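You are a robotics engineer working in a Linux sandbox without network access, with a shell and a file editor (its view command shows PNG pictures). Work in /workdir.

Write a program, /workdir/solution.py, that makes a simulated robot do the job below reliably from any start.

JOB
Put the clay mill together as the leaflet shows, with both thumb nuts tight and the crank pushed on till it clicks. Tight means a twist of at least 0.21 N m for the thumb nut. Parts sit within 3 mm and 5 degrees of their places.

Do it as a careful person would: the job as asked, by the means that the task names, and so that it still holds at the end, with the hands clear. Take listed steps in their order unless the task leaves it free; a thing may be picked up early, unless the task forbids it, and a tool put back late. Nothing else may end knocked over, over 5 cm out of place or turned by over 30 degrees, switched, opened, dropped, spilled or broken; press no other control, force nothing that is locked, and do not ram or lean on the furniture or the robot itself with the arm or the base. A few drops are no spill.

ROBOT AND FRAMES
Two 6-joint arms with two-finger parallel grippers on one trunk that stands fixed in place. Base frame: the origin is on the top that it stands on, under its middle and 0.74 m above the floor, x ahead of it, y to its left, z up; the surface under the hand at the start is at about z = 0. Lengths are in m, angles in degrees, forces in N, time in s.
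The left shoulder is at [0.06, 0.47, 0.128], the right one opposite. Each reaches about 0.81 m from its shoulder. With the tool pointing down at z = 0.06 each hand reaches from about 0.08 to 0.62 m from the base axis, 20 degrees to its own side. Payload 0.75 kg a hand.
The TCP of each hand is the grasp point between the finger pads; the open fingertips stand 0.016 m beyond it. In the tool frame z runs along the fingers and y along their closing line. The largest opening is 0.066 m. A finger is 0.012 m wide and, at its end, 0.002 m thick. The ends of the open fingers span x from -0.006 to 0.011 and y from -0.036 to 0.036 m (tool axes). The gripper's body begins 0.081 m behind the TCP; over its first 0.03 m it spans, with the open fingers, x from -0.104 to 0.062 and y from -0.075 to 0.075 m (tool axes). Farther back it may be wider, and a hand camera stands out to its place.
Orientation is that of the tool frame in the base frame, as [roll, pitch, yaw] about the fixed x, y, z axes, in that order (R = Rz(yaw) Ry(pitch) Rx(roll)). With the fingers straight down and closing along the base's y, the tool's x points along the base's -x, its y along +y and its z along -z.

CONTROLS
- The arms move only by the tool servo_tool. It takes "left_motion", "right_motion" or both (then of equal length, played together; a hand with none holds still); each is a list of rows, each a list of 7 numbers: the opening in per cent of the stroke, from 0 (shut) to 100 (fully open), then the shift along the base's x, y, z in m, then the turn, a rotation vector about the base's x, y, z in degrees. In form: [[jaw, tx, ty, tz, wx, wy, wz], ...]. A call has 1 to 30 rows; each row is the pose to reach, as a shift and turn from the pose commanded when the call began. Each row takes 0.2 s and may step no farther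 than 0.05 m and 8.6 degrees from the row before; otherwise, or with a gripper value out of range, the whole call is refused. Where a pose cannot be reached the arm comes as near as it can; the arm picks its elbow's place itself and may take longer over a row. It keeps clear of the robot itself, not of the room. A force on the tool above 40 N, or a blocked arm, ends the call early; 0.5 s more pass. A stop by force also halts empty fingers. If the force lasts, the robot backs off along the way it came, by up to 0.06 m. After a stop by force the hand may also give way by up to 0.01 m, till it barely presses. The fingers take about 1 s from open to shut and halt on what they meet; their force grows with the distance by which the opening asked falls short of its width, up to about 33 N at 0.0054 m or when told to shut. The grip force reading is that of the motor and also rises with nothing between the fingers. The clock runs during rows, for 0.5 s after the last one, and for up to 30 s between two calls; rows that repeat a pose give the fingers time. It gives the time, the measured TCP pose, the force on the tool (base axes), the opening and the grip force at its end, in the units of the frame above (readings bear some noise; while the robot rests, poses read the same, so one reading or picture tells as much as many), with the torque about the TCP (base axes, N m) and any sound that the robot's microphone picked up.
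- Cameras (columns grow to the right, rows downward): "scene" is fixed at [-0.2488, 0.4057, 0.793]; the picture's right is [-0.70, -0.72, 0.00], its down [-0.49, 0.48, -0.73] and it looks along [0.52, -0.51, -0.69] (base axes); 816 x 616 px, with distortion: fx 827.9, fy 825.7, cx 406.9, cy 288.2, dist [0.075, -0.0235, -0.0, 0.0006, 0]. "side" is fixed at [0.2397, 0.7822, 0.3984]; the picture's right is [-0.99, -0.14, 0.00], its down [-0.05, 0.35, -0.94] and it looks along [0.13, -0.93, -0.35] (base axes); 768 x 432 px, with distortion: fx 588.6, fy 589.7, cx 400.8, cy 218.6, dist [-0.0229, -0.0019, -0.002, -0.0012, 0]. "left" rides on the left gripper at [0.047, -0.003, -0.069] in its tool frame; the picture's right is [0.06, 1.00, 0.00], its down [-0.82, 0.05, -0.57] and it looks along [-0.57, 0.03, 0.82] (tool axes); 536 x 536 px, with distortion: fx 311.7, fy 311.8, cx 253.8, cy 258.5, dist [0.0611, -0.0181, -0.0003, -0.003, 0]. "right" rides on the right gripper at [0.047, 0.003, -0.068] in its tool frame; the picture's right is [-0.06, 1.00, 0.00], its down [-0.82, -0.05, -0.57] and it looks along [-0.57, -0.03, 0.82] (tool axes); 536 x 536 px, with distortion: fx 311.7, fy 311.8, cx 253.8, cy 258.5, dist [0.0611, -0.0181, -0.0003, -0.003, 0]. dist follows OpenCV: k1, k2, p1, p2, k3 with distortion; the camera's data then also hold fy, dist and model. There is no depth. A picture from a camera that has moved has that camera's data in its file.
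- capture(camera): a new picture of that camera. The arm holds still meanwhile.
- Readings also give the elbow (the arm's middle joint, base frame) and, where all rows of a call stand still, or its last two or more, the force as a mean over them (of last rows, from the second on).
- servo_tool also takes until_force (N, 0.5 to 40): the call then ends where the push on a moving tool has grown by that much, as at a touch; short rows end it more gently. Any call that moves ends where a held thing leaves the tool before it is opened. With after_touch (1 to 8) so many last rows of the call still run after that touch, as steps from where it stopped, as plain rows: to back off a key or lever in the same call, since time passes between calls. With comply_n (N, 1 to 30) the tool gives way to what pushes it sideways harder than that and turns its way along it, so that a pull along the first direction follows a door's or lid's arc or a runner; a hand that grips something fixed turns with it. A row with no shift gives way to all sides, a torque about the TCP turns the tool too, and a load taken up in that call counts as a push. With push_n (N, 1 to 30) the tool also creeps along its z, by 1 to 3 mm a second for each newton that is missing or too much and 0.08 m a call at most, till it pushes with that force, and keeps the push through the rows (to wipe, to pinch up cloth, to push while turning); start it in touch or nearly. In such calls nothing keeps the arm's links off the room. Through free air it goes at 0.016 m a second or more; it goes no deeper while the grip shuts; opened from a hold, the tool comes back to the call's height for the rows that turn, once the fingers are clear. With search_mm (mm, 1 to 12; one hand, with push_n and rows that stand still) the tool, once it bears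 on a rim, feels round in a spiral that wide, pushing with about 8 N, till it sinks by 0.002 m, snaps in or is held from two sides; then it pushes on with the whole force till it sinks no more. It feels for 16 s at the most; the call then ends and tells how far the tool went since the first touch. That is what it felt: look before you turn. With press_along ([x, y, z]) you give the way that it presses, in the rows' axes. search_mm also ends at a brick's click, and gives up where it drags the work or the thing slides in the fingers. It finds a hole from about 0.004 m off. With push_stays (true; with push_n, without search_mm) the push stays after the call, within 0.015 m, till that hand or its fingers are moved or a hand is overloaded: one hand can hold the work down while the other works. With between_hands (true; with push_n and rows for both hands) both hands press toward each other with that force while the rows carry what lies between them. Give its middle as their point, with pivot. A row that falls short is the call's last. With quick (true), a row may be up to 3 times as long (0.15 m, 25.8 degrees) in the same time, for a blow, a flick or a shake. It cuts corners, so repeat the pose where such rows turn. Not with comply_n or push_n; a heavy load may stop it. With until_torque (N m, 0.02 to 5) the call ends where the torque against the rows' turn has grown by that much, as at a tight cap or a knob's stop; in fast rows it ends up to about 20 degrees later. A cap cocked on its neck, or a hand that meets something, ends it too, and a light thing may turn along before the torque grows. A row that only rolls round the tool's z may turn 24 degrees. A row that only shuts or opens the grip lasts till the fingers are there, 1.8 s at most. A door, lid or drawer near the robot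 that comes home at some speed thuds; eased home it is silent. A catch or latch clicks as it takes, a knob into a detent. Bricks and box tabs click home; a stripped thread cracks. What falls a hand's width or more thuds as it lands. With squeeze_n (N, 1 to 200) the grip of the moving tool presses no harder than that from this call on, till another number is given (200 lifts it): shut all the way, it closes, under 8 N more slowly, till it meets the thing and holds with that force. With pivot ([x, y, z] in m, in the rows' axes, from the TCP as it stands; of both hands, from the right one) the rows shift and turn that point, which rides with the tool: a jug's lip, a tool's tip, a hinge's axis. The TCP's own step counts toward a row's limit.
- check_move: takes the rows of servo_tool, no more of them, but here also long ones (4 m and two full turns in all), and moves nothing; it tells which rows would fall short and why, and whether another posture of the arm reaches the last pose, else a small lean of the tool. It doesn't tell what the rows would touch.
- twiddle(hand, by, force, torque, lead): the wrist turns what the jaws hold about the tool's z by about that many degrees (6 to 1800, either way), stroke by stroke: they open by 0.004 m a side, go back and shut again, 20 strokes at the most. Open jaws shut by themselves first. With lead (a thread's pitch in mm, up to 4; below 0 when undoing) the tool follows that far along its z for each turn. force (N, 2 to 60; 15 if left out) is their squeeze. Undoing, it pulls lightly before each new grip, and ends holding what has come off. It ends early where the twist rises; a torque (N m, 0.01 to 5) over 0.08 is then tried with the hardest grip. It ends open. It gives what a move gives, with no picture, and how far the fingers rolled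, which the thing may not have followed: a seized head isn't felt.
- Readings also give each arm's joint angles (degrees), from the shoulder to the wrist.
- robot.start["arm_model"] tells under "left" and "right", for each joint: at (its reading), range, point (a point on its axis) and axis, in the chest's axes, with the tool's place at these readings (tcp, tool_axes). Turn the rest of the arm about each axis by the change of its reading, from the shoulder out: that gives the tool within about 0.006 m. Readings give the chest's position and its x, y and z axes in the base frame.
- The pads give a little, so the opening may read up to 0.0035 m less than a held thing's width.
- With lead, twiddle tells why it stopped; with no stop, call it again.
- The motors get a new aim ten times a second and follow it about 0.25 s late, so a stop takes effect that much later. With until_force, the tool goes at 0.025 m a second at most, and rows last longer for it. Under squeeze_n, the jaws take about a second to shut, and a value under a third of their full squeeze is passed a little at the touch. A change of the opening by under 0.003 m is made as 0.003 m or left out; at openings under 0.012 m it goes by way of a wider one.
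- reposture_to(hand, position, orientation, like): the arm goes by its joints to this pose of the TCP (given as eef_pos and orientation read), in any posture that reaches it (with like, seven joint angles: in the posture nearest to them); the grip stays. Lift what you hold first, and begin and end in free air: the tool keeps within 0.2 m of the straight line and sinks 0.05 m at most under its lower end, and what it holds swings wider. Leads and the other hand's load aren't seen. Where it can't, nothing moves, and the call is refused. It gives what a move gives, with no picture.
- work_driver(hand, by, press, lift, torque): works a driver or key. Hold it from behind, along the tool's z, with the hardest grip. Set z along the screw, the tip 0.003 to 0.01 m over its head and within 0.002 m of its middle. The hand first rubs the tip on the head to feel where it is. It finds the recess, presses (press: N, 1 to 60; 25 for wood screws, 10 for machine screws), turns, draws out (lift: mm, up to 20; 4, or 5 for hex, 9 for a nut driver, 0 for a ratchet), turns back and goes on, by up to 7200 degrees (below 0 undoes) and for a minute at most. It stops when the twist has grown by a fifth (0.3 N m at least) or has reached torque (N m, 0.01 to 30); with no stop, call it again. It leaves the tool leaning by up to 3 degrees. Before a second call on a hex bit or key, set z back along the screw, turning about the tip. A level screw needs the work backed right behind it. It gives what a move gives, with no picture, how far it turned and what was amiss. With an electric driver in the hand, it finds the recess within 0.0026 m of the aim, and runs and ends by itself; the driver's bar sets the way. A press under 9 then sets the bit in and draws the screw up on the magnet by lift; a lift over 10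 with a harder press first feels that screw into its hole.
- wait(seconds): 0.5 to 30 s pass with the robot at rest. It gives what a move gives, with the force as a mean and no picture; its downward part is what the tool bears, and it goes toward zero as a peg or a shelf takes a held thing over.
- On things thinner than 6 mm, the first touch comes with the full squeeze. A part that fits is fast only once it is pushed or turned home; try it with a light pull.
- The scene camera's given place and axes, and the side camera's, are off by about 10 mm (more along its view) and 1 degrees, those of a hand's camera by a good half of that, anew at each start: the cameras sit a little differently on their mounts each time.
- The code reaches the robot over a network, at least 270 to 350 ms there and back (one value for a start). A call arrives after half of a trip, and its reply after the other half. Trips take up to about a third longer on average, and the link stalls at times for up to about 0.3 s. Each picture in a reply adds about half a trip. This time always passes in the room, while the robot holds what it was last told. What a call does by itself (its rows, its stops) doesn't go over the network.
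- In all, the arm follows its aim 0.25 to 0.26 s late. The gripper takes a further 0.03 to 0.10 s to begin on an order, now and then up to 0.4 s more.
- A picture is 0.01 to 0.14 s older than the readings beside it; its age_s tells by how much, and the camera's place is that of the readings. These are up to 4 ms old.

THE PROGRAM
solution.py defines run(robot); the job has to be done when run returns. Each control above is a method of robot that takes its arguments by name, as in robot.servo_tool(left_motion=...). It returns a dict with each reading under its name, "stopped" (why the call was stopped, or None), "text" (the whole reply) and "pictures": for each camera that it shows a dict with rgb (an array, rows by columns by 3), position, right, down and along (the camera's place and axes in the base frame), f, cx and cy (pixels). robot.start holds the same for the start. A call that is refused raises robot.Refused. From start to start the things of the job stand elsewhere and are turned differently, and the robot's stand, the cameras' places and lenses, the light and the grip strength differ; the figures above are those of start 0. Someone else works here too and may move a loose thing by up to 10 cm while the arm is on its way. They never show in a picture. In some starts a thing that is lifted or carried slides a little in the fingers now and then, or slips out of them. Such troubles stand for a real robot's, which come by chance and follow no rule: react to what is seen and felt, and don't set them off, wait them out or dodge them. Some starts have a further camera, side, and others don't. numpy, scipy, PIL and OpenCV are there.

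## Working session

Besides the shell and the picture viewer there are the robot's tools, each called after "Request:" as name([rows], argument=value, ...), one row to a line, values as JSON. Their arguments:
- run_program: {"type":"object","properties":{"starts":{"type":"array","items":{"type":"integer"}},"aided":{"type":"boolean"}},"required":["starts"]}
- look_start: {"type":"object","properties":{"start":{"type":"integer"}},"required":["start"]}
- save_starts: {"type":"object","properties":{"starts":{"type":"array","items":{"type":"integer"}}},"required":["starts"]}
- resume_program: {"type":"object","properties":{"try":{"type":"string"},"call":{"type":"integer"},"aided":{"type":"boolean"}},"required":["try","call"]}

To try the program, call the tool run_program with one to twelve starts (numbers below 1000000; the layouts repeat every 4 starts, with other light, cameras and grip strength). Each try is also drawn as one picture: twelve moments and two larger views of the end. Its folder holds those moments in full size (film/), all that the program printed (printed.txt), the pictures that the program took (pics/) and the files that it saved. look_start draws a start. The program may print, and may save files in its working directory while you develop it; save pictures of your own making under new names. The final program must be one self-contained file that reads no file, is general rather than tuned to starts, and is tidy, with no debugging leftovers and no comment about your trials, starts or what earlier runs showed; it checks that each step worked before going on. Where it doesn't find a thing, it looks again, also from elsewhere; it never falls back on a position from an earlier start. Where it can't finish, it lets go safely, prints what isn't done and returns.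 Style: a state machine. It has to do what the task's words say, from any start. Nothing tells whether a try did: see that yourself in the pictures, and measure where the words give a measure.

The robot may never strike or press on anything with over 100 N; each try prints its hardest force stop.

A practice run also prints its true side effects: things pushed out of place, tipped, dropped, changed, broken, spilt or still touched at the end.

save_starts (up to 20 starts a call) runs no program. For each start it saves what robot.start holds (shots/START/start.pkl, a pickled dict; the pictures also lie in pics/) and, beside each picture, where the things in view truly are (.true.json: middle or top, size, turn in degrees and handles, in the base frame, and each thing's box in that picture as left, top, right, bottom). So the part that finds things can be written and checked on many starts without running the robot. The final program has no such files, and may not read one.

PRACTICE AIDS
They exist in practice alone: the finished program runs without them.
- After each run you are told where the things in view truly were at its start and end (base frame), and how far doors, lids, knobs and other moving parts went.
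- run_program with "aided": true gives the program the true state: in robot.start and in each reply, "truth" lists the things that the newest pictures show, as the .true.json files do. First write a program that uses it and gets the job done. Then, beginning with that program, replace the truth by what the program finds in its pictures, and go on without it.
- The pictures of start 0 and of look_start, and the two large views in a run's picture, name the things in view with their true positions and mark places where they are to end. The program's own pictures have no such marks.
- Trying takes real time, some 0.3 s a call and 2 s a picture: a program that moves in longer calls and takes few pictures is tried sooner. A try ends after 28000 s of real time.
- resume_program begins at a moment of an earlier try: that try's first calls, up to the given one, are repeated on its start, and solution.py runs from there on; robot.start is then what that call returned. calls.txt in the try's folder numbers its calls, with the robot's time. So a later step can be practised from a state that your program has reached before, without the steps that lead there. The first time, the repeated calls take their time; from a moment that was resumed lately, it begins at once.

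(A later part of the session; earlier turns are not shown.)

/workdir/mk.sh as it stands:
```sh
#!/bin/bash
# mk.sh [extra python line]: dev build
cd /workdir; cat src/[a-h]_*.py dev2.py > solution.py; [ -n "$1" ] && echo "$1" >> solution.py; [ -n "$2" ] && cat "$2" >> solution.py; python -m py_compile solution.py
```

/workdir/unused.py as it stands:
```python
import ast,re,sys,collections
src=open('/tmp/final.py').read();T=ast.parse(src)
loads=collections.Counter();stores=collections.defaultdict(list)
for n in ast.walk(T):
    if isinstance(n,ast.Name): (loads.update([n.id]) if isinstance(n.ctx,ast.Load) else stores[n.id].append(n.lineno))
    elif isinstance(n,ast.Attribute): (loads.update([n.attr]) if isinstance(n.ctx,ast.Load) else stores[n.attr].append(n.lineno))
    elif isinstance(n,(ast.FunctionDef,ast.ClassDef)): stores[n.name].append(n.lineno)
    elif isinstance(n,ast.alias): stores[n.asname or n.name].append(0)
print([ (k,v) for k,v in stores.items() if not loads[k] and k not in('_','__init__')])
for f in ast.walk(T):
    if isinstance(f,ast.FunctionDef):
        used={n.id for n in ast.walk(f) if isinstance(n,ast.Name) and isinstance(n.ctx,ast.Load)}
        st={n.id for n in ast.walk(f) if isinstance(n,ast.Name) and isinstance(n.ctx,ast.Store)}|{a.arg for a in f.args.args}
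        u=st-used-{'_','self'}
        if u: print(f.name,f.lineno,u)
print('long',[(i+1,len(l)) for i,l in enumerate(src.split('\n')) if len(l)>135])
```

Request:
run_program(starts=[309,312], aided=false)

```text
start 309: the program ran to its end; ended at 993 s after 417 calls; force stops 0; side effects: none; picture: runs/030_start309/film.png
truly, at the start (base frame, m): brass bearing middle [0.15, 0.116, 0.011], turned -64.0 degrees; middle bearing middle [0.221, 0.222, 0.019], turned -113.0 degrees; top bearing middle [0.286, 0.373, 0.016], turned -80.0 degrees; bridge bar middle [0.412, 0.182, 0.006], turned -65.0 degrees; brass bearing middle [0.279, 0.148, 0.011], turned -116.0 degrees; middle bearing middle [0.296, 0.226, 0.019], turned -101.0 degrees; top bearing middle [0.226, 0.311, 0.016], turned -86.0 degrees; bridge bar middle [0.379, 0.242, 0.006], turned -78.0 degrees; drive roller middle [0.199, -0.317, 0.026], turned -14.0 degrees; top roller middle [0.281, -0.327, 0.026], turned 166.0 degrees; feed guide middle [0.447, -0.34, 0.009], turned -85.0 degrees; thumb nut middle [0.345, 0.298, 0.007], turned -67.0 degrees; thumb nut middle [0.432, 0.317, 0.007], turned -96.0 degrees; crank middle [0.436, -0.129, 0.01], turned -12.0 degrees; pegged heart middle [0.284, 0.501, 0.016], turned -92.0 degrees; pegged star middle [0.343, 0.501, 0.016], turned -97.0 degrees
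truly, at the end (base frame, m): brass bearing middle [0.28, -0.092, 0.061], turned -89.0 degrees; middle bearing middle [0.221, 0.222, 0.019], turned -113.0 degrees; top bearing middle [0.286, 0.373, 0.016], turned -80.0 degrees; bridge bar middle [0.412, 0.182, 0.006], turned -65.0 degrees; brass bearing middle [0.28, 0.072, 0.061], turned -90.0 degrees; middle bearing middle [0.318, 0.177, 0.019], turned -108.0 degrees; top bearing middle [0.226, 0.311, 0.016], turned -86.0 degrees; bridge bar middle [0.379, 0.242, 0.006], turned -78.0 degrees; drive roller middle [0.199, -0.317, 0.026], turned -14.0 degrees; top roller middle [0.281, -0.327, 0.026], turned 166.0 degrees; feed guide middle [0.447, -0.34, 0.009], turned -85.0 degrees; thumb nut middle [0.345, 0.298, 0.007], turned -67.0 degrees; thumb nut middle [0.432, 0.317, 0.007], turned -96.0 degrees; crank middle [0.436, -0.129, 0.01], turned -12.0 degrees; pegged heart middle [0.284, 0.501, 0.016], turned -92.0 degrees; pegged bear middle [0.23, 0.501, 0.016], turned -84.0 degrees
Setback at brass bearing (right), in CALIBRATE: the sightings of the frame don't agree
Setback at brass bearing (right), in CALIBRATE: the sightings of the frame don't agree
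Setback at brass bearing (left), in GRASP: the left arm stopped on its way: stopped in row 7 (left hand): the held thing left the tool; the commanded pose is now the measured one
The clay mill is put together.
calls 417 time 992.4 cpu 91

start 312: the program ran to its end; ended at 889 s after 392 calls; force stops 0; side effects: none; picture: runs/030_start312/film.png
truly, at the start (base frame, m): brass bearing middle [0.176, 0.042, 0.011], turned -87.0 degrees; middle bearing middle [0.275, 0.046, 0.019], turned -86.0 degrees; top bearing middle [0.222, 0.229, 0.016], turned -65.0 degrees; bridge bar middle [0.407, -0.039, 0.006], turned -61.0 degrees; brass bearing middle [0.252, 0.093, 0.011], turned -103.0 degrees; middle bearing middle [0.202, 0.146, 0.019], turned -111.0 degrees; top bearing middle [0.36, 0.093, 0.016], turned -87.0 degrees; bridge bar middle [0.446, 0.063, 0.006], turned -116.0 degrees; drive roller middle [0.224, -0.4, 0.026], turned 33.0 degrees; top roller middle [0.286, -0.347, 0.026], turned -147.0 degrees; feed guide middle [0.405, -0.466, 0.009], turned -87.0 degrees; thumb nut middle [0.362, 0.146, 0.007], turned -82.0 degrees; thumb nut middle [0.507, 0.219, 0.007], turned -103.0 degrees; crank middle [0.435, -0.275, 0.01], turned 6.0 degrees; roller rest middle [0.252, -0.369, 0.014], turned -57.0 degrees; leaflet middle [0.679, -0.054, 0.133], turned -93.0 degrees
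truly, at the end (base frame, m): brass bearing middle [0.28, -0.192, 0.061], turned 90.0 degrees; middle bearing middle [0.275, 0.046, 0.019], turned -86.0 degrees; top bearing middle [0.222, 0.229, 0.016], turned -65.0 degrees; bridge bar middle [0.407, -0.039, 0.006], turned -61.0 degrees; brass bearing middle [0.28, -0.028, 0.061], turned -90.0 degrees; middle bearing middle [0.202, 0.146, 0.019], turned -111.0 degrees; top bearing middle [0.36, 0.093, 0.016], turned -87.0 degrees; bridge bar middle [0.446, 0.063, 0.006], turned -116.0 degrees; drive roller middle [0.224, -0.4, 0.026], turned 33.0 degrees; top roller middle [0.286, -0.347, 0.026], turned -147.0 degrees; feed guide middle [0.405, -0.466, 0.009], turned -87.0 degrees; thumb nut middle [0.362, 0.146, 0.007], turned -82.0 degrees; thumb nut middle [0.507, 0.219, 0.007], turned -103.0 degrees; crank middle [0.435, -0.275, 0.01], turned 6.0 degrees; pegged heart middle [0.284, 0.401, 0.016], turned -92.0 degrees; pegged bear middle [0.23, 0.401, 0.016], turned -84.0 degrees
Setback at brass bearing (right), in CALIBRATE: the sightings of the frame don't agree
Setback at brass bearing (right), in CALIBRATE: the sightings of the frame don't agree
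Setback at brass bearing (right), in GRASP: the right arm stopped on its way: stopped in row 11 (right hand): the held thing left the tool; the commanded pose is now the measured one
The clay mill is put together.
calls 392 time 888.9 cpu 84
```

```bash
cd /workdir && grep -h "scatter\|sight \|seat " runs/030_start309/debug.txt runs/030_start312/debug.txt | cut -c1-110; ./mk.sh && rm -rf bak/src_031 && cp -r src bak/src_031 && tail -3 solution.py
```

```text
  scatter 0.48425744840671936 8 [274.91 -12.06]
  scatter 0.4507981781871419 8 [274.64 -12.56]
  scatter 0.325606092356671 9 [276.18 -12.37]
  sight 0.84 0.24 frame [ 0.06 -0.18  0.01  0.03  0.04  0.02] off [ -1.44   0.15 133.02   0.06   0.4   -0.32]
  sight 0.65 0.14 frame [ 0.02 -0.16 -0.    0.02 -0.02 -0.03] off [ -0.55  -1.21 101.27   0.05   0.25  -0.26]
  sight 0.89 0.28 frame [-0.01 -0.34  0.41 -0.02  0.08 -0.04]
  seat 334_right [ 0.03  0.13 -1.45 -0.28  0.1   0.12] 0.8 0.63
  sight 0.88 0.15 frame [-0.32  0.57 -0.02  0.02  0.03 -0.05] off [  1.64  -0.09 129.98   0.48  -0.23   0.26]
  sight 0.8 0.13 frame [-0.36  0.53  0.    0.01 -0.05 -0.02] off [ -1.17   0.63 103.1    0.05   0.13  -0.21]
  sight 0.87 0.24 frame [-0.8   0.79  1.07  0.16  0.11  0.05]
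  seat 467_left [ 0.33  0.13 -2.59  0.07  0.4   0.21] 0.85 0.51
  scatter 0.4489071675289032 8 [ 283.97 -109.87]
  scatter 0.3761911144137383 8 [ 283.96 -110.15]
  scatter 0.36901566361869 10 [ 284.66 -108.82]
  sight 0.9 0.31 frame [-0.04 -0.29 -0.06 -0.02  0.07  0.08] off [ -0.27  -0.18 133.39   0.02  -0.32  -0.57]
  sight 0.92 0.23 frame [-0.27 -0.07 -0.13 -0.01  0.05  0.09] off [ -0.43  -1.1  102.51   0.17   0.1   -0.22]
  sight 0.91 0.35 frame [-0.11 -0.24 -0.34 -0.03  0.07  0.12]
  seat 361_right [ 0.06 -0.21 -1.59  0.02  0.04 -0.49] 0.91 0.52
  sight 0.9 0.32 frame [-0.44 -0.11 -0.18  0.02  0.08 -0.07] off [  1.16   1.05 127.46  -0.37   0.43   0.09]
  sight 0.86 0.26 frame [-0.51  0.17 -0.13 -0.01 -0.01  0.01] off [  0.5   -1.55 104.57   0.06   0.07  -0.33]
  sight 0.89 0.38 frame [-0.47  0.13 -0.18  0.05 -0.02  0.02]
  seat 440_right [ 0.1  -0.29 -1.66  0.03  0.18 -0.19] 0.93 0.49
        else: Job(R).run()
    except Exception: print(traceback.format_exc())
    print('calls',R.n,'time',R.t,'cpu',round(time.process_time()))
```

Request:
run_program(starts=[400,401,402,403,404,405,406,407,408,409,410,411], aided=false)

```text
start 400: the program ran to its end; ended at 3352 s after 1363 calls; force stops 0; side effects: none; picture: runs/031_start400/film.png
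truly, at the start (base frame, m): brass bearing middle [0.176, 0.042, 0.011], turned -87.0 degrees; middle bearing middle [0.275, 0.046, 0.019], turned -86.0 degrees; top bearing middle [0.222, 0.229, 0.016], turned -65.0 degrees; bridge bar middle [0.407, -0.039, 0.006], turned -61.0 degrees; brass bearing middle [0.252, 0.093, 0.011], turned -103.0 degrees; middle bearing middle [0.202, 0.146, 0.019], turned -111.0 degrees; top bearing middle [0.36, 0.093, 0.016], turned -87.0 degrees; bridge bar middle [0.446, 0.063, 0.006], turned -116.0 degrees; drive roller middle [0.224, -0.4, 0.026], turned 33.0 degrees; top roller middle [0.286, -0.347, 0.026], turned -147.0 degrees; feed guide middle [0.405, -0.466, 0.009], turned -87.0 degrees; thumb nut middle [0.362, 0.146, 0.007], turned -82.0 degrees; thumb nut middle [0.507, 0.219, 0.007], turned -103.0 degrees; crank middle [0.435, -0.275, 0.01], turned 6.0 degrees; roller rest middle [0.252, -0.369, 0.014], turned -57.0 degrees; pegged star middle [0.343, 0.401, 0.016], turned -97.0 degrees
truly, at the end (base frame, m): brass bearing middle [0.28, -0.192, 0.061], turned -90.0 degrees; middle bearing middle [0.28, -0.028, 0.091], turned 90.0 degrees; top bearing middle [0.28, -0.028, 0.126], turned 90.0 degrees; bridge bar middle [0.279, -0.193, 0.149], turned -90.0 degrees; brass bearing middle [0.28, -0.028, 0.061], turned -90.0 degrees; middle bearing middle [0.28, -0.192, 0.091], turned 90.0 degrees; top bearing middle [0.28, -0.192, 0.126], turned 90.0 degrees; bridge bar middle [0.279, -0.029, 0.149], turned 90.0 degrees; drive roller middle [0.28, -0.12, 0.072], turned 0.0 degrees; top roller middle [0.28, -0.111, 0.11], turned -180.0 degrees; feed guide middle [0.233, -0.11, 0.094], turned -90.0 degrees;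 thumb nut middle [0.258, -0.192, 0.162], turned 8.0 degrees; thumb nut middle [0.258, -0.028, 0.162], turned 108.0 degrees; crank middle [0.28, -0.244, 0.049], turned 177.0 degrees; pegged heart middle [0.284, 0.401, 0.016], turned -92.0 degrees; pegged bear middle [0.23, 0.401, 0.016], turned -84.0 degrees
Setback at middle bearing (left), in APPROACH: it doesn't lie where it was seen
The clay mill is put together.
calls 1363 time 3351.8 cpu 174

start 401: the program ran to its end; ended at 2950 s after 1155 calls; force stops 0; side effects: none; picture: runs/031_start401/film.png
truly, at the start (base frame, m): brass bearing middle [0.15, 0.116, 0.011], turned -64.0 degrees; middle bearing middle [0.221, 0.222, 0.019], turned -113.0 degrees; top bearing middle [0.286, 0.373, 0.016], turned -80.0 degrees; bridge bar middle [0.412, 0.182, 0.006], turned -65.0 degrees; brass bearing middle [0.279, 0.148, 0.011], turned -116.0 degrees; middle bearing middle [0.296, 0.226, 0.019], turned -101.0 degrees; top bearing middle [0.226, 0.311, 0.016], turned -86.0 degrees; bridge bar middle [0.379, 0.242, 0.006], turned -78.0 degrees; drive roller middle [0.199, -0.317, 0.026], turned -14.0 degrees; top roller middle [0.281, -0.327, 0.026], turned 166.0 degrees; feed guide middle [0.447, -0.34, 0.009], turned -85.0 degrees; thumb nut middle [0.345, 0.298, 0.007], turned -67.0 degrees; thumb nut middle [0.432, 0.317, 0.007], turned -96.0 degrees; crank middle [0.436, -0.129, 0.01], turned -12.0 degrees; pegged star middle [0.343, 0.501, 0.016], turned -97.0 degrees; pegged heart middle [0.284, 0.501, 0.016], turned -92.0 degrees
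truly, at the end (base frame, m): brass bearing middle [0.28, -0.092, 0.061], turned -90.0 degrees; middle bearing middle [0.28, -0.092, 0.091], turned 91.0 degrees; top bearing middle [0.28, -0.092, 0.126], turned 90.0 degrees; bridge bar middle [0.279, 0.072, 0.149], turned -90.0 degrees; brass bearing middle [0.28, 0.072, 0.061], turned -90.0 degrees; middle bearing middle [0.28, 0.072, 0.091], turned -90.0 degrees; top bearing middle [0.28, 0.072, 0.126], turned -90.0 degrees; bridge bar middle [0.28, -0.093, 0.149], turned 90.0 degrees; drive roller middle [0.28, -0.02, 0.072], turned 0.0 degrees; top roller middle [0.28, -0.011, 0.11], turned 0.0 degrees; feed guide middle [0.233, -0.01, 0.094], turned -90.0 degrees; thumb nut middle [0.258, -0.092, 0.162], turned 8.0 degrees; thumb nut middle [0.258, 0.072, 0.162], turned 27.0 degrees; crank middle [0.28, -0.144, 0.049], turned 172.0 degrees; pegged heart middle [0.284, 0.501, 0.016], turned -92.0 degrees; pegged bear middle [0.23, 0.501, 0.016], turned -84.0 degrees
The clay mill is put together.
calls 1155 time 2949.4 cpu 117

start 402: the program ran to its end; ended at 3383 s after 1381 calls; force stops 0; side effects: none; picture: runs/031_start402/film.png
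truly, at the start (base frame, m): brass bearing middle [0.114, 0.137, 0.011], turned -129.0 degrees; middle bearing middle [0.307, 0.167, 0.019], turned -103.0 degrees; top bearing middle [0.165, 0.321, 0.016], turned -93.0 degrees; bridge bar middle [0.419, 0.072, 0.006], turned -55.0 degrees; brass bearing middle [0.192, 0.131, 0.011], turned -111.0 degrees; middle bearing middle [0.211, 0.235, 0.019], turned -104.0 degrees; top bearing middle [0.296, 0.31, 0.016], turned -94.0 degrees; bridge bar middle [0.382, 0.236, 0.006], turned -61.0 degrees; drive roller middle [0.119, -0.24, 0.026], turned 5.0 degrees; top roller middle [0.199, -0.222, 0.026], turned -175.0 degrees; feed guide middle [0.44, -0.34, 0.009], turned -60.0 degrees; thumb nut middle [0.46, 0.203, 0.007], turned -88.0 degrees; thumb nut middle [0.362, 0.369, 0.007], turned -123.0 degrees; crank middle [0.501, -0.158, 0.01], turned 1.0 degrees; pegged star middle [0.343, 0.501, 0.016], turned -97.0 degrees; pegged heart middle [0.284, 0.501, 0.016], turned -92.0 degrees
truly, at the end (base frame, m): brass bearing middle [0.28, -0.092, 0.061], turned 90.0 degrees; middle bearing middle [0.28, 0.072, 0.091], turned -90.0 degrees; top bearing middle [0.28, 0.072, 0.126], turned -90.0 degrees; bridge bar middle [0.279, 0.073, 0.149], turned -90.0 degrees; brass bearing middle [0.28, 0.072, 0.061], turned -90.0 degrees; middle bearing middle [0.28, -0.092, 0.091], turned 90.0 degrees; top bearing middle [0.28, -0.092, 0.126], turned 90.0 degrees; bridge bar middle [0.28, -0.093, 0.149], turned 90.0 degrees; drive roller middle [0.28, -0.02, 0.072], turned 0.0 degrees; top roller middle [0.28, -0.011, 0.11], turned 180.0 degrees; feed guide middle [0.233, -0.01, 0.094], turned -89.0 degrees; thumb nut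 middle [0.258, 0.072, 0.162], turned 62.0 degrees; thumb nut middle [0.258, -0.092, 0.162], turned -17.0 degrees; crank middle [0.28, -0.144, 0.049], turned 178.0 degrees; pegged heart middle [0.284, 0.501, 0.016], turned -92.0 degrees; pegged bear middle [0.23, 0.501, 0.016], turned -84.0 degrees
Setback at brass bearing (right), in GRASP: it doesn't lie where it was seen
Setback at top bearing (right), in APPROACH: it doesn't lie where it was seen
The clay mill is put together.
calls 1381 time 3382.8 cpu 234

start 403: the program ran to its end; ended at 2986 s after 1140 calls; force stops 0; side effects: none; picture: runs/031_start403/film.png
truly, at the start (base frame, m): brass bearing middle [0.123, 0.081, 0.011], turned -116.0 degrees; middle bearing middle [0.22, 0.206, 0.019], turned -116.0 degrees; top bearing middle [0.154, 0.226, 0.016], turned -86.0 degrees; bridge bar middle [0.364, 0.188, 0.006], turned -66.0 degrees; brass bearing middle [0.288, 0.176, 0.011], turned -85.0 degrees; middle bearing middle [0.304, 0.248, 0.019], turned -115.0 degrees; top bearing middle [0.243, 0.343, 0.016], turned -102.0 degrees; bridge bar middle [0.404, 0.266, 0.006], turned -99.0 degrees; drive roller middle [0.246, -0.313, 0.026], turned 1.0 degrees; top roller middle [0.327, -0.302, 0.026], turned -179.0 degrees; feed guide middle [0.401, -0.322, 0.009], turned -89.0 degrees; thumb nut middle [0.459, 0.193, 0.007], turned -81.0 degrees; thumb nut middle [0.474, 0.25, 0.007], turned -59.0 degrees; crank middle [0.454, -0.153, 0.01], turned 20.0 degrees; roller rest middle [0.286, -0.302, 0.014], turned -89.0 degrees; pegged heart middle [0.284, 0.501, 0.016], turned -92.0 degrees
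truly, at the end (base frame, m): brass bearing middle [0.28, -0.092, 0.061], turned 90.0 degrees; middle bearing middle [0.28, 0.072, 0.091], turned -90.0 degrees; top bearing middle [0.28, 0.072, 0.126], turned -90.0 degrees; bridge bar middle [0.281, 0.072, 0.149], turned -90.0 degrees; brass bearing middle [0.28, 0.072, 0.061], turned -90.0 degrees; middle bearing middle [0.28, -0.092, 0.091], turned 90.0 degrees; top bearing middle [0.28, -0.092, 0.126], turned 90.0 degrees; bridge bar middle [0.279, -0.093, 0.149], turned 90.0 degrees; drive roller middle [0.28, -0.02, 0.072], turned 0.0 degrees; top roller middle [0.28, -0.01, 0.11], turned 0.0 degrees; feed guide middle [0.233, -0.01, 0.094], turned -90.0 degrees; thumb nut middle [0.258, -0.092, 0.162], turned 70.0 degrees; thumb nut middle [0.258, 0.072, 0.162], turned -163.0 degrees; crank middle [0.28, -0.144, 0.049], turned 178.0 degrees; pegged heart middle [0.284, 0.501, 0.016], turned -92.0 degrees; pegged bear middle [0.23, 0.501, 0.016], turned -84.0 degrees
The clay mill is put together.
calls 1140 time 2985.6 cpu 124

start 404: the program ran to its end; ended at 3164 s after 1228 calls; force stops 0; side effects: none; picture: runs/031_start404/film.png
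truly, at the start (base frame, m): brass bearing middle [0.176, 0.042, 0.011], turned -87.0 degrees; middle bearing middle [0.275, 0.046, 0.019], turned -86.0 degrees; top bearing middle [0.222, 0.229, 0.016], turned -65.0 degrees; bridge bar middle [0.407, -0.039, 0.006], turned -61.0 degrees; brass bearing middle [0.252, 0.093, 0.011], turned -103.0 degrees; middle bearing middle [0.202, 0.146, 0.019], turned -111.0 degrees; top bearing middle [0.36, 0.093, 0.016], turned -87.0 degrees; bridge bar middle [0.446, 0.063, 0.006], turned -116.0 degrees; drive roller middle [0.224, -0.4, 0.026], turned 33.0 degrees; top roller middle [0.286, -0.347, 0.026], turned -147.0 degrees; feed guide middle [0.405, -0.466, 0.009], turned -87.0 degrees; thumb nut middle [0.362, 0.146, 0.007], turned -82.0 degrees; thumb nut middle [0.507, 0.219, 0.007], turned -103.0 degrees; crank middle [0.435, -0.275, 0.01], turned 6.0 degrees; roller rest middle [0.252, -0.369, 0.014], turned -57.0 degrees; pegged heart middle [0.284, 0.401, 0.016], turned -92.0 degrees
truly, at the end (base frame, m): brass bearing middle [0.28, -0.192, 0.061], turned -90.0 degrees; middle bearing middle [0.28, -0.028, 0.091], turned 90.0 degrees; top bearing middle [0.28, -0.028, 0.126], turned 90.0 degrees; bridge bar middle [0.279, -0.193, 0.149], turned -90.0 degrees; brass bearing middle [0.28, -0.028, 0.061], turned -90.0 degrees; middle bearing middle [0.28, -0.192, 0.091], turned 90.0 degrees; top bearing middle [0.28, -0.192, 0.126], turned 90.0 degrees; bridge bar middle [0.28, -0.028, 0.149], turned 90.0 degrees; drive roller middle [0.28, -0.12, 0.072], turned 0.0 degrees; top roller middle [0.28, -0.111, 0.11], turned 180.0 degrees; feed guide middle [0.233, -0.11, 0.094], turned -90.0 degrees; thumb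 nut middle [0.258, -0.192, 0.162], turned 14.0 degrees; thumb nut middle [0.258, -0.028, 0.162], turned 130.0 degrees; crank middle [0.28, -0.244, 0.049], turned 178.0 degrees; pegged heart middle [0.284, 0.401, 0.016], turned -92.0 degrees; pegged bear middle [0.23, 0.401, 0.016], turned -84.0 degrees
The clay mill is put together.
calls 1228 time 3163.7 cpu 143

start 405: the program ran to its end; ended at 3034 s after 1173 calls; force stops 0; side effects: none; picture: runs/031_start405/film.png
truly, at the start (base frame, m): brass bearing middle [0.15, 0.116, 0.011], turned -64.0 degrees; middle bearing middle [0.221, 0.222, 0.019], turned -113.0 degrees; top bearing middle [0.286, 0.373, 0.016], turned -80.0 degrees; bridge bar middle [0.412, 0.182, 0.006], turned -65.0 degrees; brass bearing middle [0.279, 0.148, 0.011], turned -116.0 degrees; middle bearing middle [0.296, 0.226, 0.019], turned -101.0 degrees; top bearing middle [0.226, 0.311, 0.016], turned -86.0 degrees; bridge bar middle [0.379, 0.242, 0.006], turned -78.0 degrees; drive roller middle [0.199, -0.317, 0.026], turned -14.0 degrees; top roller middle [0.281, -0.327, 0.026], turned 166.0 degrees; feed guide middle [0.447, -0.34, 0.009], turned -85.0 degrees; thumb nut middle [0.345, 0.298, 0.007], turned -67.0 degrees; thumb nut middle [0.432, 0.317, 0.007], turned -96.0 degrees; crank middle [0.436, -0.129, 0.01], turned -12.0 degrees; roller rest middle [0.241, -0.317, 0.014], turned -104.0 degrees; header sign middle [0.225, -0.695, 0.044], turned 0.0 degrees
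truly, at the end (base frame, m): brass bearing middle [0.28, -0.092, 0.061], turned -90.0 degrees; middle bearing middle [0.28, -0.092, 0.091], turned 90.0 degrees; top bearing middle [0.28, -0.092, 0.126], turned 90.0 degrees; bridge bar middle [0.28, 0.072, 0.149], turned -90.0 degrees; brass bearing middle [0.28, 0.072, 0.061], turned -90.0 degrees; middle bearing middle [0.28, 0.072, 0.091], turned -90.0 degrees; top bearing middle [0.28, 0.072, 0.126], turned -90.0 degrees; bridge bar middle [0.279, -0.092, 0.149], turned 90.0 degrees; drive roller middle [0.28, -0.02, 0.072], turned 0.0 degrees; top roller middle [0.28, -0.011, 0.11], turned -180.0 degrees; feed guide middle [0.233, -0.01, 0.094], turned -90.0 degrees; thumb nut middle [0.258, -0.092, 0.162], turned 14.0 degrees; thumb nut middle [0.258, 0.072, 0.162], turned 28.0 degrees; crank middle [0.28, -0.144, 0.049], turned 171.0 degrees; pegged heart middle [0.284, 0.501, 0.016], turned -92.0 degrees; pegged bear middle [0.23, 0.501, 0.016], turned -84.0 degrees
The clay mill is put together.
calls 1173 time 3033.5 cpu 124

start 406: the program ran to its end; ended at 2873 s after 1150 calls; force stops 0; side effects: none; picture: runs/031_start406/film.png
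truly, at the start (base frame, m): brass bearing middle [0.114, 0.137, 0.011], turned -129.0 degrees; middle bearing middle [0.307, 0.167, 0.019], turned -103.0 degrees; top bearing middle [0.165, 0.321, 0.016], turned -93.0 degrees; bridge bar middle [0.419, 0.072, 0.006], turned -55.0 degrees; brass bearing middle [0.192, 0.131, 0.011], turned -111.0 degrees; middle bearing middle [0.211, 0.235, 0.019], turned -104.0 degrees; top bearing middle [0.296, 0.31, 0.016], turned -94.0 degrees; bridge bar middle [0.382, 0.236, 0.006], turned -61.0 degrees; drive roller middle [0.119, -0.24, 0.026], turned 5.0 degrees; top roller middle [0.199, -0.222, 0.026], turned -175.0 degrees; feed guide middle [0.44, -0.34, 0.009], turned -60.0 degrees; thumb nut middle [0.46, 0.203, 0.007], turned -88.0 degrees; thumb nut middle [0.362, 0.369, 0.007], turned -123.0 degrees; crank middle [0.501, -0.158, 0.01], turned 1.0 degrees; header sign middle [0.225, -0.695, 0.044], turned 0.0 degrees; pegged star middle [0.343, 0.501, 0.016], turned -97.0 degrees
truly, at the end (base frame, m): brass bearing middle [0.28, -0.092, 0.061], turned 90.0 degrees; middle bearing middle [0.28, 0.072, 0.091], turned -90.0 degrees; top bearing middle [0.28, 0.072, 0.126], turned -90.0 degrees; bridge bar middle [0.279, 0.072, 0.149], turned -90.0 degrees; brass bearing middle [0.28, 0.072, 0.061], turned -90.0 degrees; middle bearing middle [0.28, -0.092, 0.091], turned 90.0 degrees; top bearing middle [0.28, -0.092, 0.126], turned 90.0 degrees; bridge bar middle [0.279, -0.093, 0.149], turned 90.0 degrees; drive roller middle [0.28, -0.02, 0.072], turned 0.0 degrees; top roller middle [0.28, -0.01, 0.11], turned 0.0 degrees; feed guide middle [0.233, -0.01, 0.094], turned -90.0 degrees; thumb nut middle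 [0.258, 0.072, 0.162], turned 72.0 degrees; thumb nut middle [0.258, -0.092, 0.162], turned -29.0 degrees; crank middle [0.28, -0.144, 0.049], turned 178.0 degrees; pegged heart middle [0.284, 0.501, 0.016], turned -92.0 degrees; pegged bear middle [0.23, 0.501, 0.016], turned -84.0 degrees
Setback at crank, in CLICK: it doesn't click
The clay mill is put together.
calls 1150 time 2872.9 cpu 115

start 407: the program ran to its end; ended at 3653 s after 1495 calls; force stops 0; side effects: none; picture: runs/031_start407/film.png
truly, at the start (base frame, m): brass bearing middle [0.123, 0.081, 0.011], turned -116.0 degrees; middle bearing middle [0.22, 0.206, 0.019], turned -116.0 degrees; top bearing middle [0.154, 0.226, 0.016], turned -86.0 degrees; bridge bar middle [0.364, 0.188, 0.006], turned -66.0 degrees; brass bearing middle [0.288, 0.176, 0.011], turned -85.0 degrees; middle bearing middle [0.304, 0.248, 0.019], turned -115.0 degrees; top bearing middle [0.243, 0.343, 0.016], turned -102.0 degrees; bridge bar middle [0.404, 0.266, 0.006], turned -99.0 degrees; drive roller middle [0.246, -0.313, 0.026], turned 1.0 degrees; top roller middle [0.327, -0.302, 0.026], turned -179.0 degrees; feed guide middle [0.401, -0.322, 0.009], turned -89.0 degrees; thumb nut middle [0.459, 0.193, 0.007], turned -81.0 degrees; thumb nut middle [0.474, 0.25, 0.007], turned -59.0 degrees; crank middle [0.454, -0.153, 0.01], turned 20.0 degrees; pegged star middle [0.343, 0.501, 0.016], turned -97.0 degrees; pegged heart middle [0.284, 0.501, 0.016], turned -92.0 degrees
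truly, at the end (base frame, m): brass bearing middle [0.28, -0.092, 0.061], turned 90.0 degrees; middle bearing middle [0.28, 0.072, 0.091], turned -90.0 degrees; top bearing middle [0.28, 0.072, 0.126], turned -90.0 degrees; bridge bar middle [0.279, 0.072, 0.149], turned -90.0 degrees; brass bearing middle [0.28, 0.072, 0.061], turned -90.0 degrees; middle bearing middle [0.28, -0.092, 0.091], turned 90.0 degrees; top bearing middle [0.28, -0.092, 0.126], turned 90.0 degrees; bridge bar middle [0.279, -0.093, 0.149], turned 90.0 degrees; drive roller middle [0.28, -0.02, 0.072], turned 0.0 degrees; top roller middle [0.28, -0.009, 0.11], turned 0.0 degrees; feed guide middle [0.233, -0.01, 0.094], turned -90.0 degrees; thumb nut middle [0.258, -0.092, 0.162], turned 63.0 degrees; thumb nut middle [0.258, 0.072, 0.162], turned -173.0 degrees; crank middle [0.28, -0.144, 0.049], turned 1.0 degrees; pegged heart middle [0.284, 0.501, 0.016], turned -92.0 degrees; pegged bear middle [0.23, 0.501, 0.016], turned -84.0 degrees
Setback at thumb nut (right), in APPROACH: it doesn't lie where it was seen
Setback at thumb nut (right), in APPROACH: it doesn't lie where it was seen
The clay mill is put together.
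calls 1495 time 3652.8 cpu 248

start 408: the program ran to its end; ended at 3457 s after 1398 calls; force stops 0; side effects: none; picture: runs/031_start408/film.png
truly, at the start (base frame, m): brass bearing middle [0.176, 0.042, 0.011], turned -87.0 degrees; middle bearing middle [0.275, 0.046, 0.019], turned -86.0 degrees; top bearing middle [0.222, 0.229, 0.016], turned -65.0 degrees; bridge bar middle [0.407, -0.039, 0.006], turned -61.0 degrees; brass bearing middle [0.252, 0.093, 0.011], turned -103.0 degrees; middle bearing middle [0.202, 0.146, 0.019], turned -111.0 degrees; top bearing middle [0.36, 0.093, 0.016], turned -87.0 degrees; bridge bar middle [0.446, 0.063, 0.006], turned -116.0 degrees; drive roller middle [0.224, -0.4, 0.026], turned 33.0 degrees; top roller middle [0.286, -0.347, 0.026], turned -147.0 degrees; feed guide middle [0.405, -0.466, 0.009], turned -87.0 degrees; thumb nut middle [0.362, 0.146, 0.007], turned -82.0 degrees; thumb nut middle [0.507, 0.219, 0.007], turned -103.0 degrees; crank middle [0.435, -0.275, 0.01], turned 6.0 degrees; roller rest middle [0.252, -0.369, 0.014], turned -57.0 degrees; pegged star middle [0.343, 0.401, 0.016], turned -97.0 degrees
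truly, at the end (base frame, m): brass bearing middle [0.28, -0.192, 0.061], turned -90.0 degrees; middle bearing middle [0.28, -0.028, 0.091], turned 90.0 degrees; top bearing middle [0.28, -0.028, 0.126], turned 90.0 degrees; bridge bar middle [0.279, -0.193, 0.149], turned -90.0 degrees; brass bearing middle [0.28, -0.028, 0.061], turned -90.0 degrees; middle bearing middle [0.28, -0.192, 0.091], turned -90.0 degrees; top bearing middle [0.28, -0.192, 0.126], turned 90.0 degrees; bridge bar middle [0.279, -0.029, 0.149], turned 90.0 degrees; drive roller middle [0.28, -0.12, 0.072], turned 0.0 degrees; top roller middle [0.28, -0.111, 0.11], turned 0.0 degrees; feed guide middle [0.233, -0.111, 0.094], turned -90.0 degrees; thumb nut middle [0.258, -0.192, 0.162], turned 15.0 degrees; thumb nut middle [0.258, -0.028, 0.162], turned 109.0 degrees; crank middle [0.28, -0.244, 0.049], turned 179.0 degrees; pegged heart middle [0.284, 0.401, 0.016], turned -92.0 degrees; pegged heart middle [0.284, 0.457, 0.016], turned -93.0 degrees
Setback at middle bearing (right), in APPROACH: it doesn't lie where it was seen
The clay mill is put together.
calls 1398 time 3457.3 cpu 183

start 409: the program ran to its end; ended at 3063 s after 1182 calls; force stops 0; side effects: none; picture: runs/031_start409/film.png
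truly, at the start (base frame, m): brass bearing middle [0.15, 0.116, 0.011], turned -64.0 degrees; middle bearing middle [0.221, 0.222, 0.019], turned -113.0 degrees; top bearing middle [0.286, 0.373, 0.016], turned -80.0 degrees; bridge bar middle [0.412, 0.182, 0.006], turned -65.0 degrees; brass bearing middle [0.279, 0.148, 0.011], turned -116.0 degrees; middle bearing middle [0.296, 0.226, 0.019], turned -101.0 degrees; top bearing middle [0.226, 0.311, 0.016], turned -86.0 degrees; bridge bar middle [0.379, 0.242, 0.006], turned -78.0 degrees; drive roller middle [0.199, -0.317, 0.026], turned -14.0 degrees; top roller middle [0.281, -0.327, 0.026], turned 166.0 degrees; feed guide middle [0.447, -0.34, 0.009], turned -85.0 degrees; thumb nut middle [0.345, 0.298, 0.007], turned -67.0 degrees; thumb nut middle [0.432, 0.317, 0.007], turned -96.0 degrees; crank middle [0.436, -0.129, 0.01], turned -12.0 degrees; roller rest middle [0.241, -0.317, 0.014], turned -104.0 degrees; header sign middle [0.225, -0.695, 0.044], turned 0.0 degrees
truly, at the end (base frame, m): brass bearing middle [0.28, -0.092, 0.061], turned -90.0 degrees; middle bearing middle [0.28, -0.092, 0.091], turned 90.0 degrees; top bearing middle [0.28, -0.092, 0.126], turned 90.0 degrees; bridge bar middle [0.28, -0.092, 0.149], turned 90.0 degrees; brass bearing middle [0.28, 0.072, 0.061], turned -90.0 degrees; middle bearing middle [0.28, 0.072, 0.091], turned -90.0 degrees; top bearing middle [0.28, 0.072, 0.126], turned -90.0 degrees; bridge bar middle [0.279, 0.072, 0.149], turned 90.0 degrees; drive roller middle [0.28, -0.02, 0.072], turned 0.0 degrees; top roller middle [0.28, -0.01, 0.11], turned 0.0 degrees; feed guide middle [0.233, -0.01, 0.094], turned -90.0 degrees; thumb nut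 middle [0.258, -0.092, 0.162], turned 5.0 degrees; thumb nut middle [0.258, 0.072, 0.162], turned 29.0 degrees; crank middle [0.28, -0.144, 0.049], turned 179.0 degrees; pegged heart middle [0.284, 0.501, 0.016], turned -92.0 degrees; pegged bear middle [0.23, 0.501, 0.016], turned -84.0 degrees
The clay mill is put together.
calls 1182 time 3062.8 cpu 138

start 410: the program ran to its end; ended at 3135 s after 1217 calls; force stops 0; side effects: none; picture: runs/031_start410/film.png
truly, at the start (base frame, m): brass bearing middle [0.114, 0.137, 0.011], turned -129.0 degrees; middle bearing middle [0.307, 0.167, 0.019], turned -103.0 degrees; top bearing middle [0.165, 0.321, 0.016], turned -93.0 degrees; bridge bar middle [0.419, 0.072, 0.006], turned -55.0 degrees; brass bearing middle [0.192, 0.131, 0.011], turned -111.0 degrees; middle bearing middle [0.211, 0.235, 0.019], turned -104.0 degrees; top bearing middle [0.296, 0.31, 0.016], turned -94.0 degrees; bridge bar middle [0.382, 0.236, 0.006], turned -61.0 degrees; drive roller middle [0.119, -0.24, 0.026], turned 5.0 degrees; top roller middle [0.199, -0.222, 0.026], turned -175.0 degrees; feed guide middle [0.44, -0.34, 0.009], turned -60.0 degrees; thumb nut middle [0.46, 0.203, 0.007], turned -88.0 degrees; thumb nut middle [0.362, 0.369, 0.007], turned -123.0 degrees; crank middle [0.501, -0.158, 0.01], turned 1.0 degrees; header sign middle [0.225, -0.695, 0.044], turned 0.0 degrees; pegged heart middle [0.284, 0.501, 0.016], turned -92.0 degrees
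truly, at the end (base frame, m): brass bearing middle [0.28, 0.072, 0.061], turned -90.0 degrees; middle bearing middle [0.28, 0.072, 0.091], turned -90.0 degrees; top bearing middle [0.28, 0.072, 0.126], turned -90.0 degrees; bridge bar middle [0.279, 0.073, 0.149], turned -90.0 degrees; brass bearing middle [0.28, -0.092, 0.061], turned -90.0 degrees; middle bearing middle [0.28, -0.092, 0.091], turned 90.0 degrees; top bearing middle [0.28, -0.092, 0.126], turned 90.0 degrees; bridge bar middle [0.279, -0.093, 0.149], turned 90.0 degrees; drive roller middle [0.28, -0.02, 0.072], turned 0.0 degrees; top roller middle [0.28, -0.011, 0.11], turned -180.0 degrees; feed guide middle [0.233, -0.01, 0.094], turned -90.0 degrees; thumb nut middle [0.258, 0.072, 0.162], turned 70.0 degrees; thumb nut middle [0.258, -0.092, 0.162], turned -2.0 degrees; crank middle [0.28, -0.144, 0.049], turned 178.0 degrees; pegged heart middle [0.284, 0.501, 0.016], turned -92.0 degrees; pegged bear middle [0.23, 0.501, 0.016], turned -84.0 degrees
Setback at brass bearing (right), in GRASP: it doesn't lie where it was seen
The clay mill is put together.
calls 1217 time 3135.0 cpu 130

start 411: the program ran to its end; ended at 3249 s after 1303 calls; force stops 0; side effects: none; picture: runs/031_start411/film.png
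truly, at the start (base frame, m): brass bearing middle [0.123, 0.081, 0.011], turned -116.0 degrees; middle bearing middle [0.22, 0.206, 0.019], turned -116.0 degrees; top bearing middle [0.154, 0.226, 0.016], turned -86.0 degrees; bridge bar middle [0.364, 0.188, 0.006], turned -66.0 degrees; brass bearing middle [0.288, 0.176, 0.011], turned -85.0 degrees; middle bearing middle [0.304, 0.248, 0.019], turned -115.0 degrees; top bearing middle [0.243, 0.343, 0.016], turned -102.0 degrees; bridge bar middle [0.404, 0.266, 0.006], turned -99.0 degrees; drive roller middle [0.246, -0.313, 0.026], turned 1.0 degrees; top roller middle [0.327, -0.302, 0.026], turned -179.0 degrees; feed guide middle [0.401, -0.322, 0.009], turned -89.0 degrees; thumb nut middle [0.459, 0.193, 0.007], turned -81.0 degrees; thumb nut middle [0.474, 0.25, 0.007], turned -59.0 degrees; crank middle [0.454, -0.153, 0.01], turned 20.0 degrees; pegged heart middle [0.284, 0.501, 0.016], turned -92.0 degrees; pegged star middle [0.343, 0.501, 0.016], turned -97.0 degrees
truly, at the end (base frame, m): brass bearing middle [0.28, -0.092, 0.061], turned 90.0 degrees; middle bearing middle [0.28, 0.072, 0.091], turned -90.0 degrees; top bearing middle [0.28, -0.092, 0.126], turned 90.0 degrees; bridge bar middle [0.28, 0.072, 0.149], turned 90.0 degrees; brass bearing middle [0.28, 0.072, 0.061], turned -90.0 degrees; middle bearing middle [0.28, -0.092, 0.091], turned 90.0 degrees; top bearing middle [0.28, 0.072, 0.126], turned -90.0 degrees; bridge bar middle [0.279, -0.093, 0.149], turned 90.0 degrees; drive roller middle [0.28, -0.02, 0.072], turned 0.0 degrees; top roller middle [0.28, -0.01, 0.11], turned 180.0 degrees; feed guide middle [0.233, -0.011, 0.094], turned -90.0 degrees; thumb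 nut middle [0.258, -0.092, 0.162], turned 63.0 degrees; thumb nut middle [0.258, 0.072, 0.162], turned 98.0 degrees; crank middle [0.28, -0.144, 0.049], turned 3.0 degrees; pegged heart middle [0.284, 0.501, 0.016], turned -92.0 degrees; pegged bear middle [0.23, 0.501, 0.016], turned -84.0 degrees
Setback at middle bearing (right), in GRASP: the left arm stopped on its way: stopped in row 9 (left hand): the held thing left the tool; the commanded pose is now the measured one
Setback at top bearing (right), in SET_DOWN: the left arm stopped on its way: stopped in row 5 (left hand): the held thing left the tool; the commanded pose is now the measured one
Setback at bridge bar (right), in GRASP: the fingers don't get down beside it
The clay mill is put together.
calls 1303 time 3248.8 cpu 185
```

```bash
cd /workdir && for s in 401 405 400 406; do echo == $s; grep -n "crank\|seat \|click\|snap" runs/031_start$s/debug.txt | tail -$([ $s = 406 ] && echo 22 || echo 6) | cut -c1-200; done; echo; for s in runs/031_start4*; do echo $s $(grep "twist True" $s/debug.txt | sed 's/.*, \([-0-9.]*\), \([-0-9.]*\)\]/\1 \2;/') $(grep -c "snap\|heard.*click" $s/debug.txt) $(grep -c "crack\|thud" $s/debug.txt); done
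```

```text
== 401
410:  seat 1197_right [-0.2  -8.24 -0.45  6.91  0.32 -0.22] 0.89 0.93
411:CLICK n=1125 t=2885 crank right
412:   !![1146 servo_tool] ['heard: snap']
413:  clicked
414:VERIFY n=1151 t=2940 crank right
416:  seat 1224_right [-0.03 -1.94  0.03 -0.67  0.08 -0.4 ] 0.92 0.56
== 405
410:  seat 1217_right [ 0.32 -7.89 -0.73  5.82  0.41  0.04] 0.86 0.93
411:CLICK n=1144 t=2972 crank right
412:   !![1164 servo_tool] ['heard: snap']
413:  clicked
414:VERIFY n=1169 t=3025 crank right
416:  seat 1243_right [-0.16 -3.65  0.28 -1.13  0.13 -0.4 ] 0.84 0.68
== 400
457:  seat 1415_right [-0.1  -7.36  0.79  4.03  0.44  0.18] 0.82 1.0
458:CLICK n=1340 t=3302 crank right
459:   !![1356 servo_tool] ['heard: snap']
460:  clicked
461:VERIFY n=1360 t=3344 crank right
463:  seat 1436_right [-0.02 -2.63  0.53 -1.23  0.28 -0.43] 0.87 0.46
== 406
356:  seat 1044_left [ 0.13 -0.25  2.08  0.35  0.18  0.06] 0.72 1.0
361:  seat 1060_left [ 0.23 -0.2   0.85  0.26  0.02 -0.01] 0.8 1.0
368:  seat 1085_left [ 0.37  0.22  0.53 -0.29  0.38  0.12] 0.82 1.0
390:  seat 1129_right [ 0.71 -0.65  1.79 -0.15 -0.18  0.15] 0.7 0.66
391:CHOOSE n=1058 t=2676 crank right
393:APPROACH n=1059 t=2676 crank right
395:GRASP n=1069 t=2696 crank right
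398:CARRY n=1080 t=2722 crank right
401:INSERT n=1084 t=2730 crank right
409:RELEASE n=1097 t=2769 crank right
410:VERIFY n=1100 t=2776 crank right
412:  seat 1173_right [-1.14 -5.92 -0.06  1.55 -0.84  1.32] 0.64 1.0
413:CLICK n=1101 t=2776 crank right
414:PRINT Setback at crank, in CLICK: it doesn't click
415:RECOVER n=1123 t=2820 crank right
416:VERIFY n=1126 t=2826 crank right
418:  seat 1199_right [-0.32 -5.5   0.35 -1.58  0.05 -0.63] 0.78 0.64
419:CLICK n=1127 t=2826 crank right
420:   !![1142 servo_tool] ['heard: snap']
421:  clicked
422:VERIFY n=1147 t=2865 crank right
424:  seat 1221_right [-0.39 -3.63  0.36 -0.97  0.16 -0.81] 0.78 0.6

runs/031_start400 0.38 0.46; 0.41 0.45; 1 0
runs/031_start401 0.44 0.47; 0.43 0.49; 1 0
runs/031_start402 0.39 0.47; 0.41 0.53; 1 0
runs/031_start403 0.41 0.47; 0.43 0.47; 1 0
runs/031_start404 0.42 0.5; 0.42 0.49; 1 0
runs/031_start405 0.44 0.5; 0.43 0.45; 1 0
runs/031_start406 0.44 0.47; 0.39 0.48; 1 0
runs/031_start407 0.4 0.49; 0.31 0.46; 1 0
runs/031_start408 0.44 0.47; 0.44 0.49; 1 0
runs/031_start409 0.42 0.55; 0.33 0.5; 1 0
runs/031_start410 0.42 0.49; 0.44 0.48; 1 0
runs/031_start411 0.41 0.47; 0.42 0.49; 1 0
```

```bash
cd /workdir && ls runs/031_start405/film && python - <<'E'
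import glob,os,cv2,numpy as np
ims=[]
for s in (405,401,400):
    fs=sorted([f for f in glob.glob('/workdir/runs/031_start%d/pics/*.png'%s)],key=lambda f:int(os.path.basename(f).split('_')[0]))
    im=cv2.rotate(cv2.imread(fs[-1]),cv2.ROTATE_180);cv2.putText(im,str(s),(5,20),0,0.7,(0,255,255),2);ims.append(cv2.resize(im,(460,460)))
cv2.imwrite('/workdir/v/a.png',np.hstack(ims))
E
```

```text
00_0s.png
01_52s.png
02_136s.png
03_258s.png
04_407s.png
05_781s.png
06_972s.png
07_1335s.png
08_1646s.png
09_2025s.png
10_2771s.png
11_3034s.png
```

View /workdir/v/a.png

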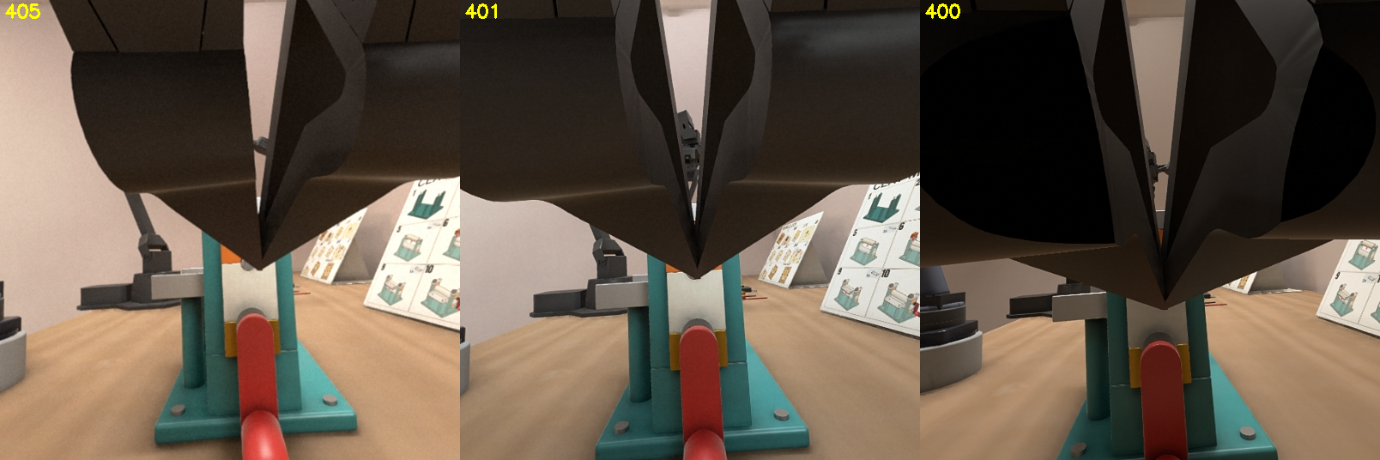

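```bash
cd /workdir && cat src/[a-h]_*.py > solution.py && python -m py_compile solution.py && cp solution.py /tmp/final.py && cp solution.py bak/final_032.py && python unused.py; grep -n "open(\|pickle\|truth\|import os" solution.py; diff bak/final_028.py solution.py | head -150
```

```text
[('survey', [1697]), ('choose', [1741]), ('approach', [1757]), ('grasp', [1800]), ('set_down', [1825]), ('carry', [1877]), ('release', [1982]), ('tighten', [2026]), ('click', [2068]), ('straighten', [2093]), ('verify', [2133]), ('recover', [2178])]
long []
785,787c785,786
< def fit_mount(kinematics, wood, shots):
<     """Finds the camera's true place on the hand from how it sees the two fingers; shots are (picture, opening)."""
<     told, mount = kinematics.mount, kinematics.mount
---
> def refine_mount(pictures, openings, mount, told):
>     """Draws the camera's place on the hand onto the fingers' edges in the pictures."""
789d787
<     pictures = [Picture(shot, wood, mount, ()) for shot, _ in shots]
792c790
<         for picture, (_, opening) in zip(pictures, shots):
---
>         for picture, opening in zip(pictures, openings):
795a794,795
>                 if not len(edges.points):
>                     return Fit(mount)
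808c808,815
<     return mount
---
>     return Fit(mount, float(np.mean(worth * ramp(np.abs(offset - jacobian @ step), 1.6, 0.7))))
> 
> 
> def fit_mount(told, wood, shots):
>     """Finds the camera's true place on the hand from how it sees the two fingers; shots are (picture, opening)."""
>     pictures, openings = [Picture(shot, wood, told, ()) for shot, _ in shots], [opening for _, opening in shots]
>     starts = [told @ shift(x, y, z) for z in (0, -16, 16) for x, y in ((0, 0), (7, 0), (-7, 0), (0, 7), (0, -7))]
>     return max((refine_mount(pictures, openings, start, told) for start in starts), key=lambda fit: fit.support)
812c819,821
<     """Fits both arms' errors and the frame's place to sightings: (side, reading, frame as the camera saw it)."""
---
>     """Fits both arms' errors and the frame's place to sightings: (side, reading, frame as the camera saw it).
> 
>     Gives the errors, the cameras' mounts, the frame's place, and how far the sightings still disagree."""
832c841
<     return unpack(values)
---
>     return *unpack(values), float(np.median(np.linalg.norm(misses(values)[:, :3], axis=1)))
1581a1591,1595
>     @property
>     def askance(self):
>         """After setbacks the cameras look from other angles."""
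>         return spin(z=(0, 0, 40, -40, 70)[self.retries % 5])
> 
1638a1653,1668
>     def find_mount(self, hand):
>         """Finds how the camera sits on the hand from two pictures of the fingers; gives the one where they are open."""
>         self.use(hand)
>         self.go(view_of(hand, LENS_VIEW) @ self.askance)
>         shots = []
>         for opening in (26, WIDEST):
>             hand.grip(opening)
>             hand.rest()
>             shots.append((hand.shot(), hand.opening))
>         hand.wood = table_colour([shot for shot, _ in shots])
>         fit = fit_mount(hand.told, hand.wood, shots)
>         if fit.support < 0.4 * self.lenience:
>             raise Setback(f"the {hand.side} camera doesn't make out the fingers")
>         hand.mount = fit.place
>         return shots[-1][0]
> 
1646,1657c1676,1679
<             self.use(hand)
<             self.go(view_of(hand, LENS_VIEW))
<             fingers = []
<             for opening in (26, WIDEST):
<                 hand.grip(opening)
<                 hand.rest()
<                 fingers.append((hand.shot(), hand.opening))
<             shots.append((hand, fingers[1][0], hand.read, hand.opening))
<             hand.wood = table_colour([shot for shot, _ in fingers])
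<             hand.mount = fit_mount(hand, hand.wood, fingers)
<             for view in FRAME_VIEWS + TABLE_VIEWS:
<                 self.go(view_of(hand, view))
---
>             shots.append((hand, self.find_mount(hand), hand.read, hand.opening))
>             views = [view_of(hand, view) @ self.askance for view in FRAME_VIEWS + TABLE_VIEWS]
>             for view in filter(self.way_to, views):
>                 self.go(view)
1666c1688,1690
<         errors, mounts, frame = calibrate({hand.side: hand for hand in self.hands}, sightings, guess)
---
>         errors, mounts, frame, scatter = calibrate({hand.side: hand for hand in self.hands}, sightings, guess)
>         if scatter > 1.3 / self.lenience:
>             raise Setback("the sightings of the frame don't agree")
1674,1675c1698,1701
<         """Looks for the missing parts: first round where one was last, then all over the table, each time a little differently."""
<         bench, sightings = self.bench, []
---
>         """Looks for the missing parts: first round where one was last, then all over the table.
> 
>         One that stays missing may be in its seat after all, so its twin has to wait till that has been looked at again."""
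>         bench, kind, sightings = self.bench, self.todo[0].kind, []
1677,1678c1703
<         twist = spin(z=(0, 0, 40, -40, 70)[self.retries % 5])
<         rounds = [self.tour(hand, [view_of(hand, view) @ twist for view in FRAME_VIEWS + TABLE_VIEWS]) for hand in hands]
---
>         rounds = [self.tour(hand, [view_of(hand, view) @ self.askance for view in FRAME_VIEWS + TABLE_VIEWS]) for hand in hands]
1690c1715
<         if not any(part.kind is self.todo[0].kind for part in bench.loose):
---
>         if bench.missing()[kind] and (self.retries < 3 or not any(part.kind is kind for part in bench.loose)):
```

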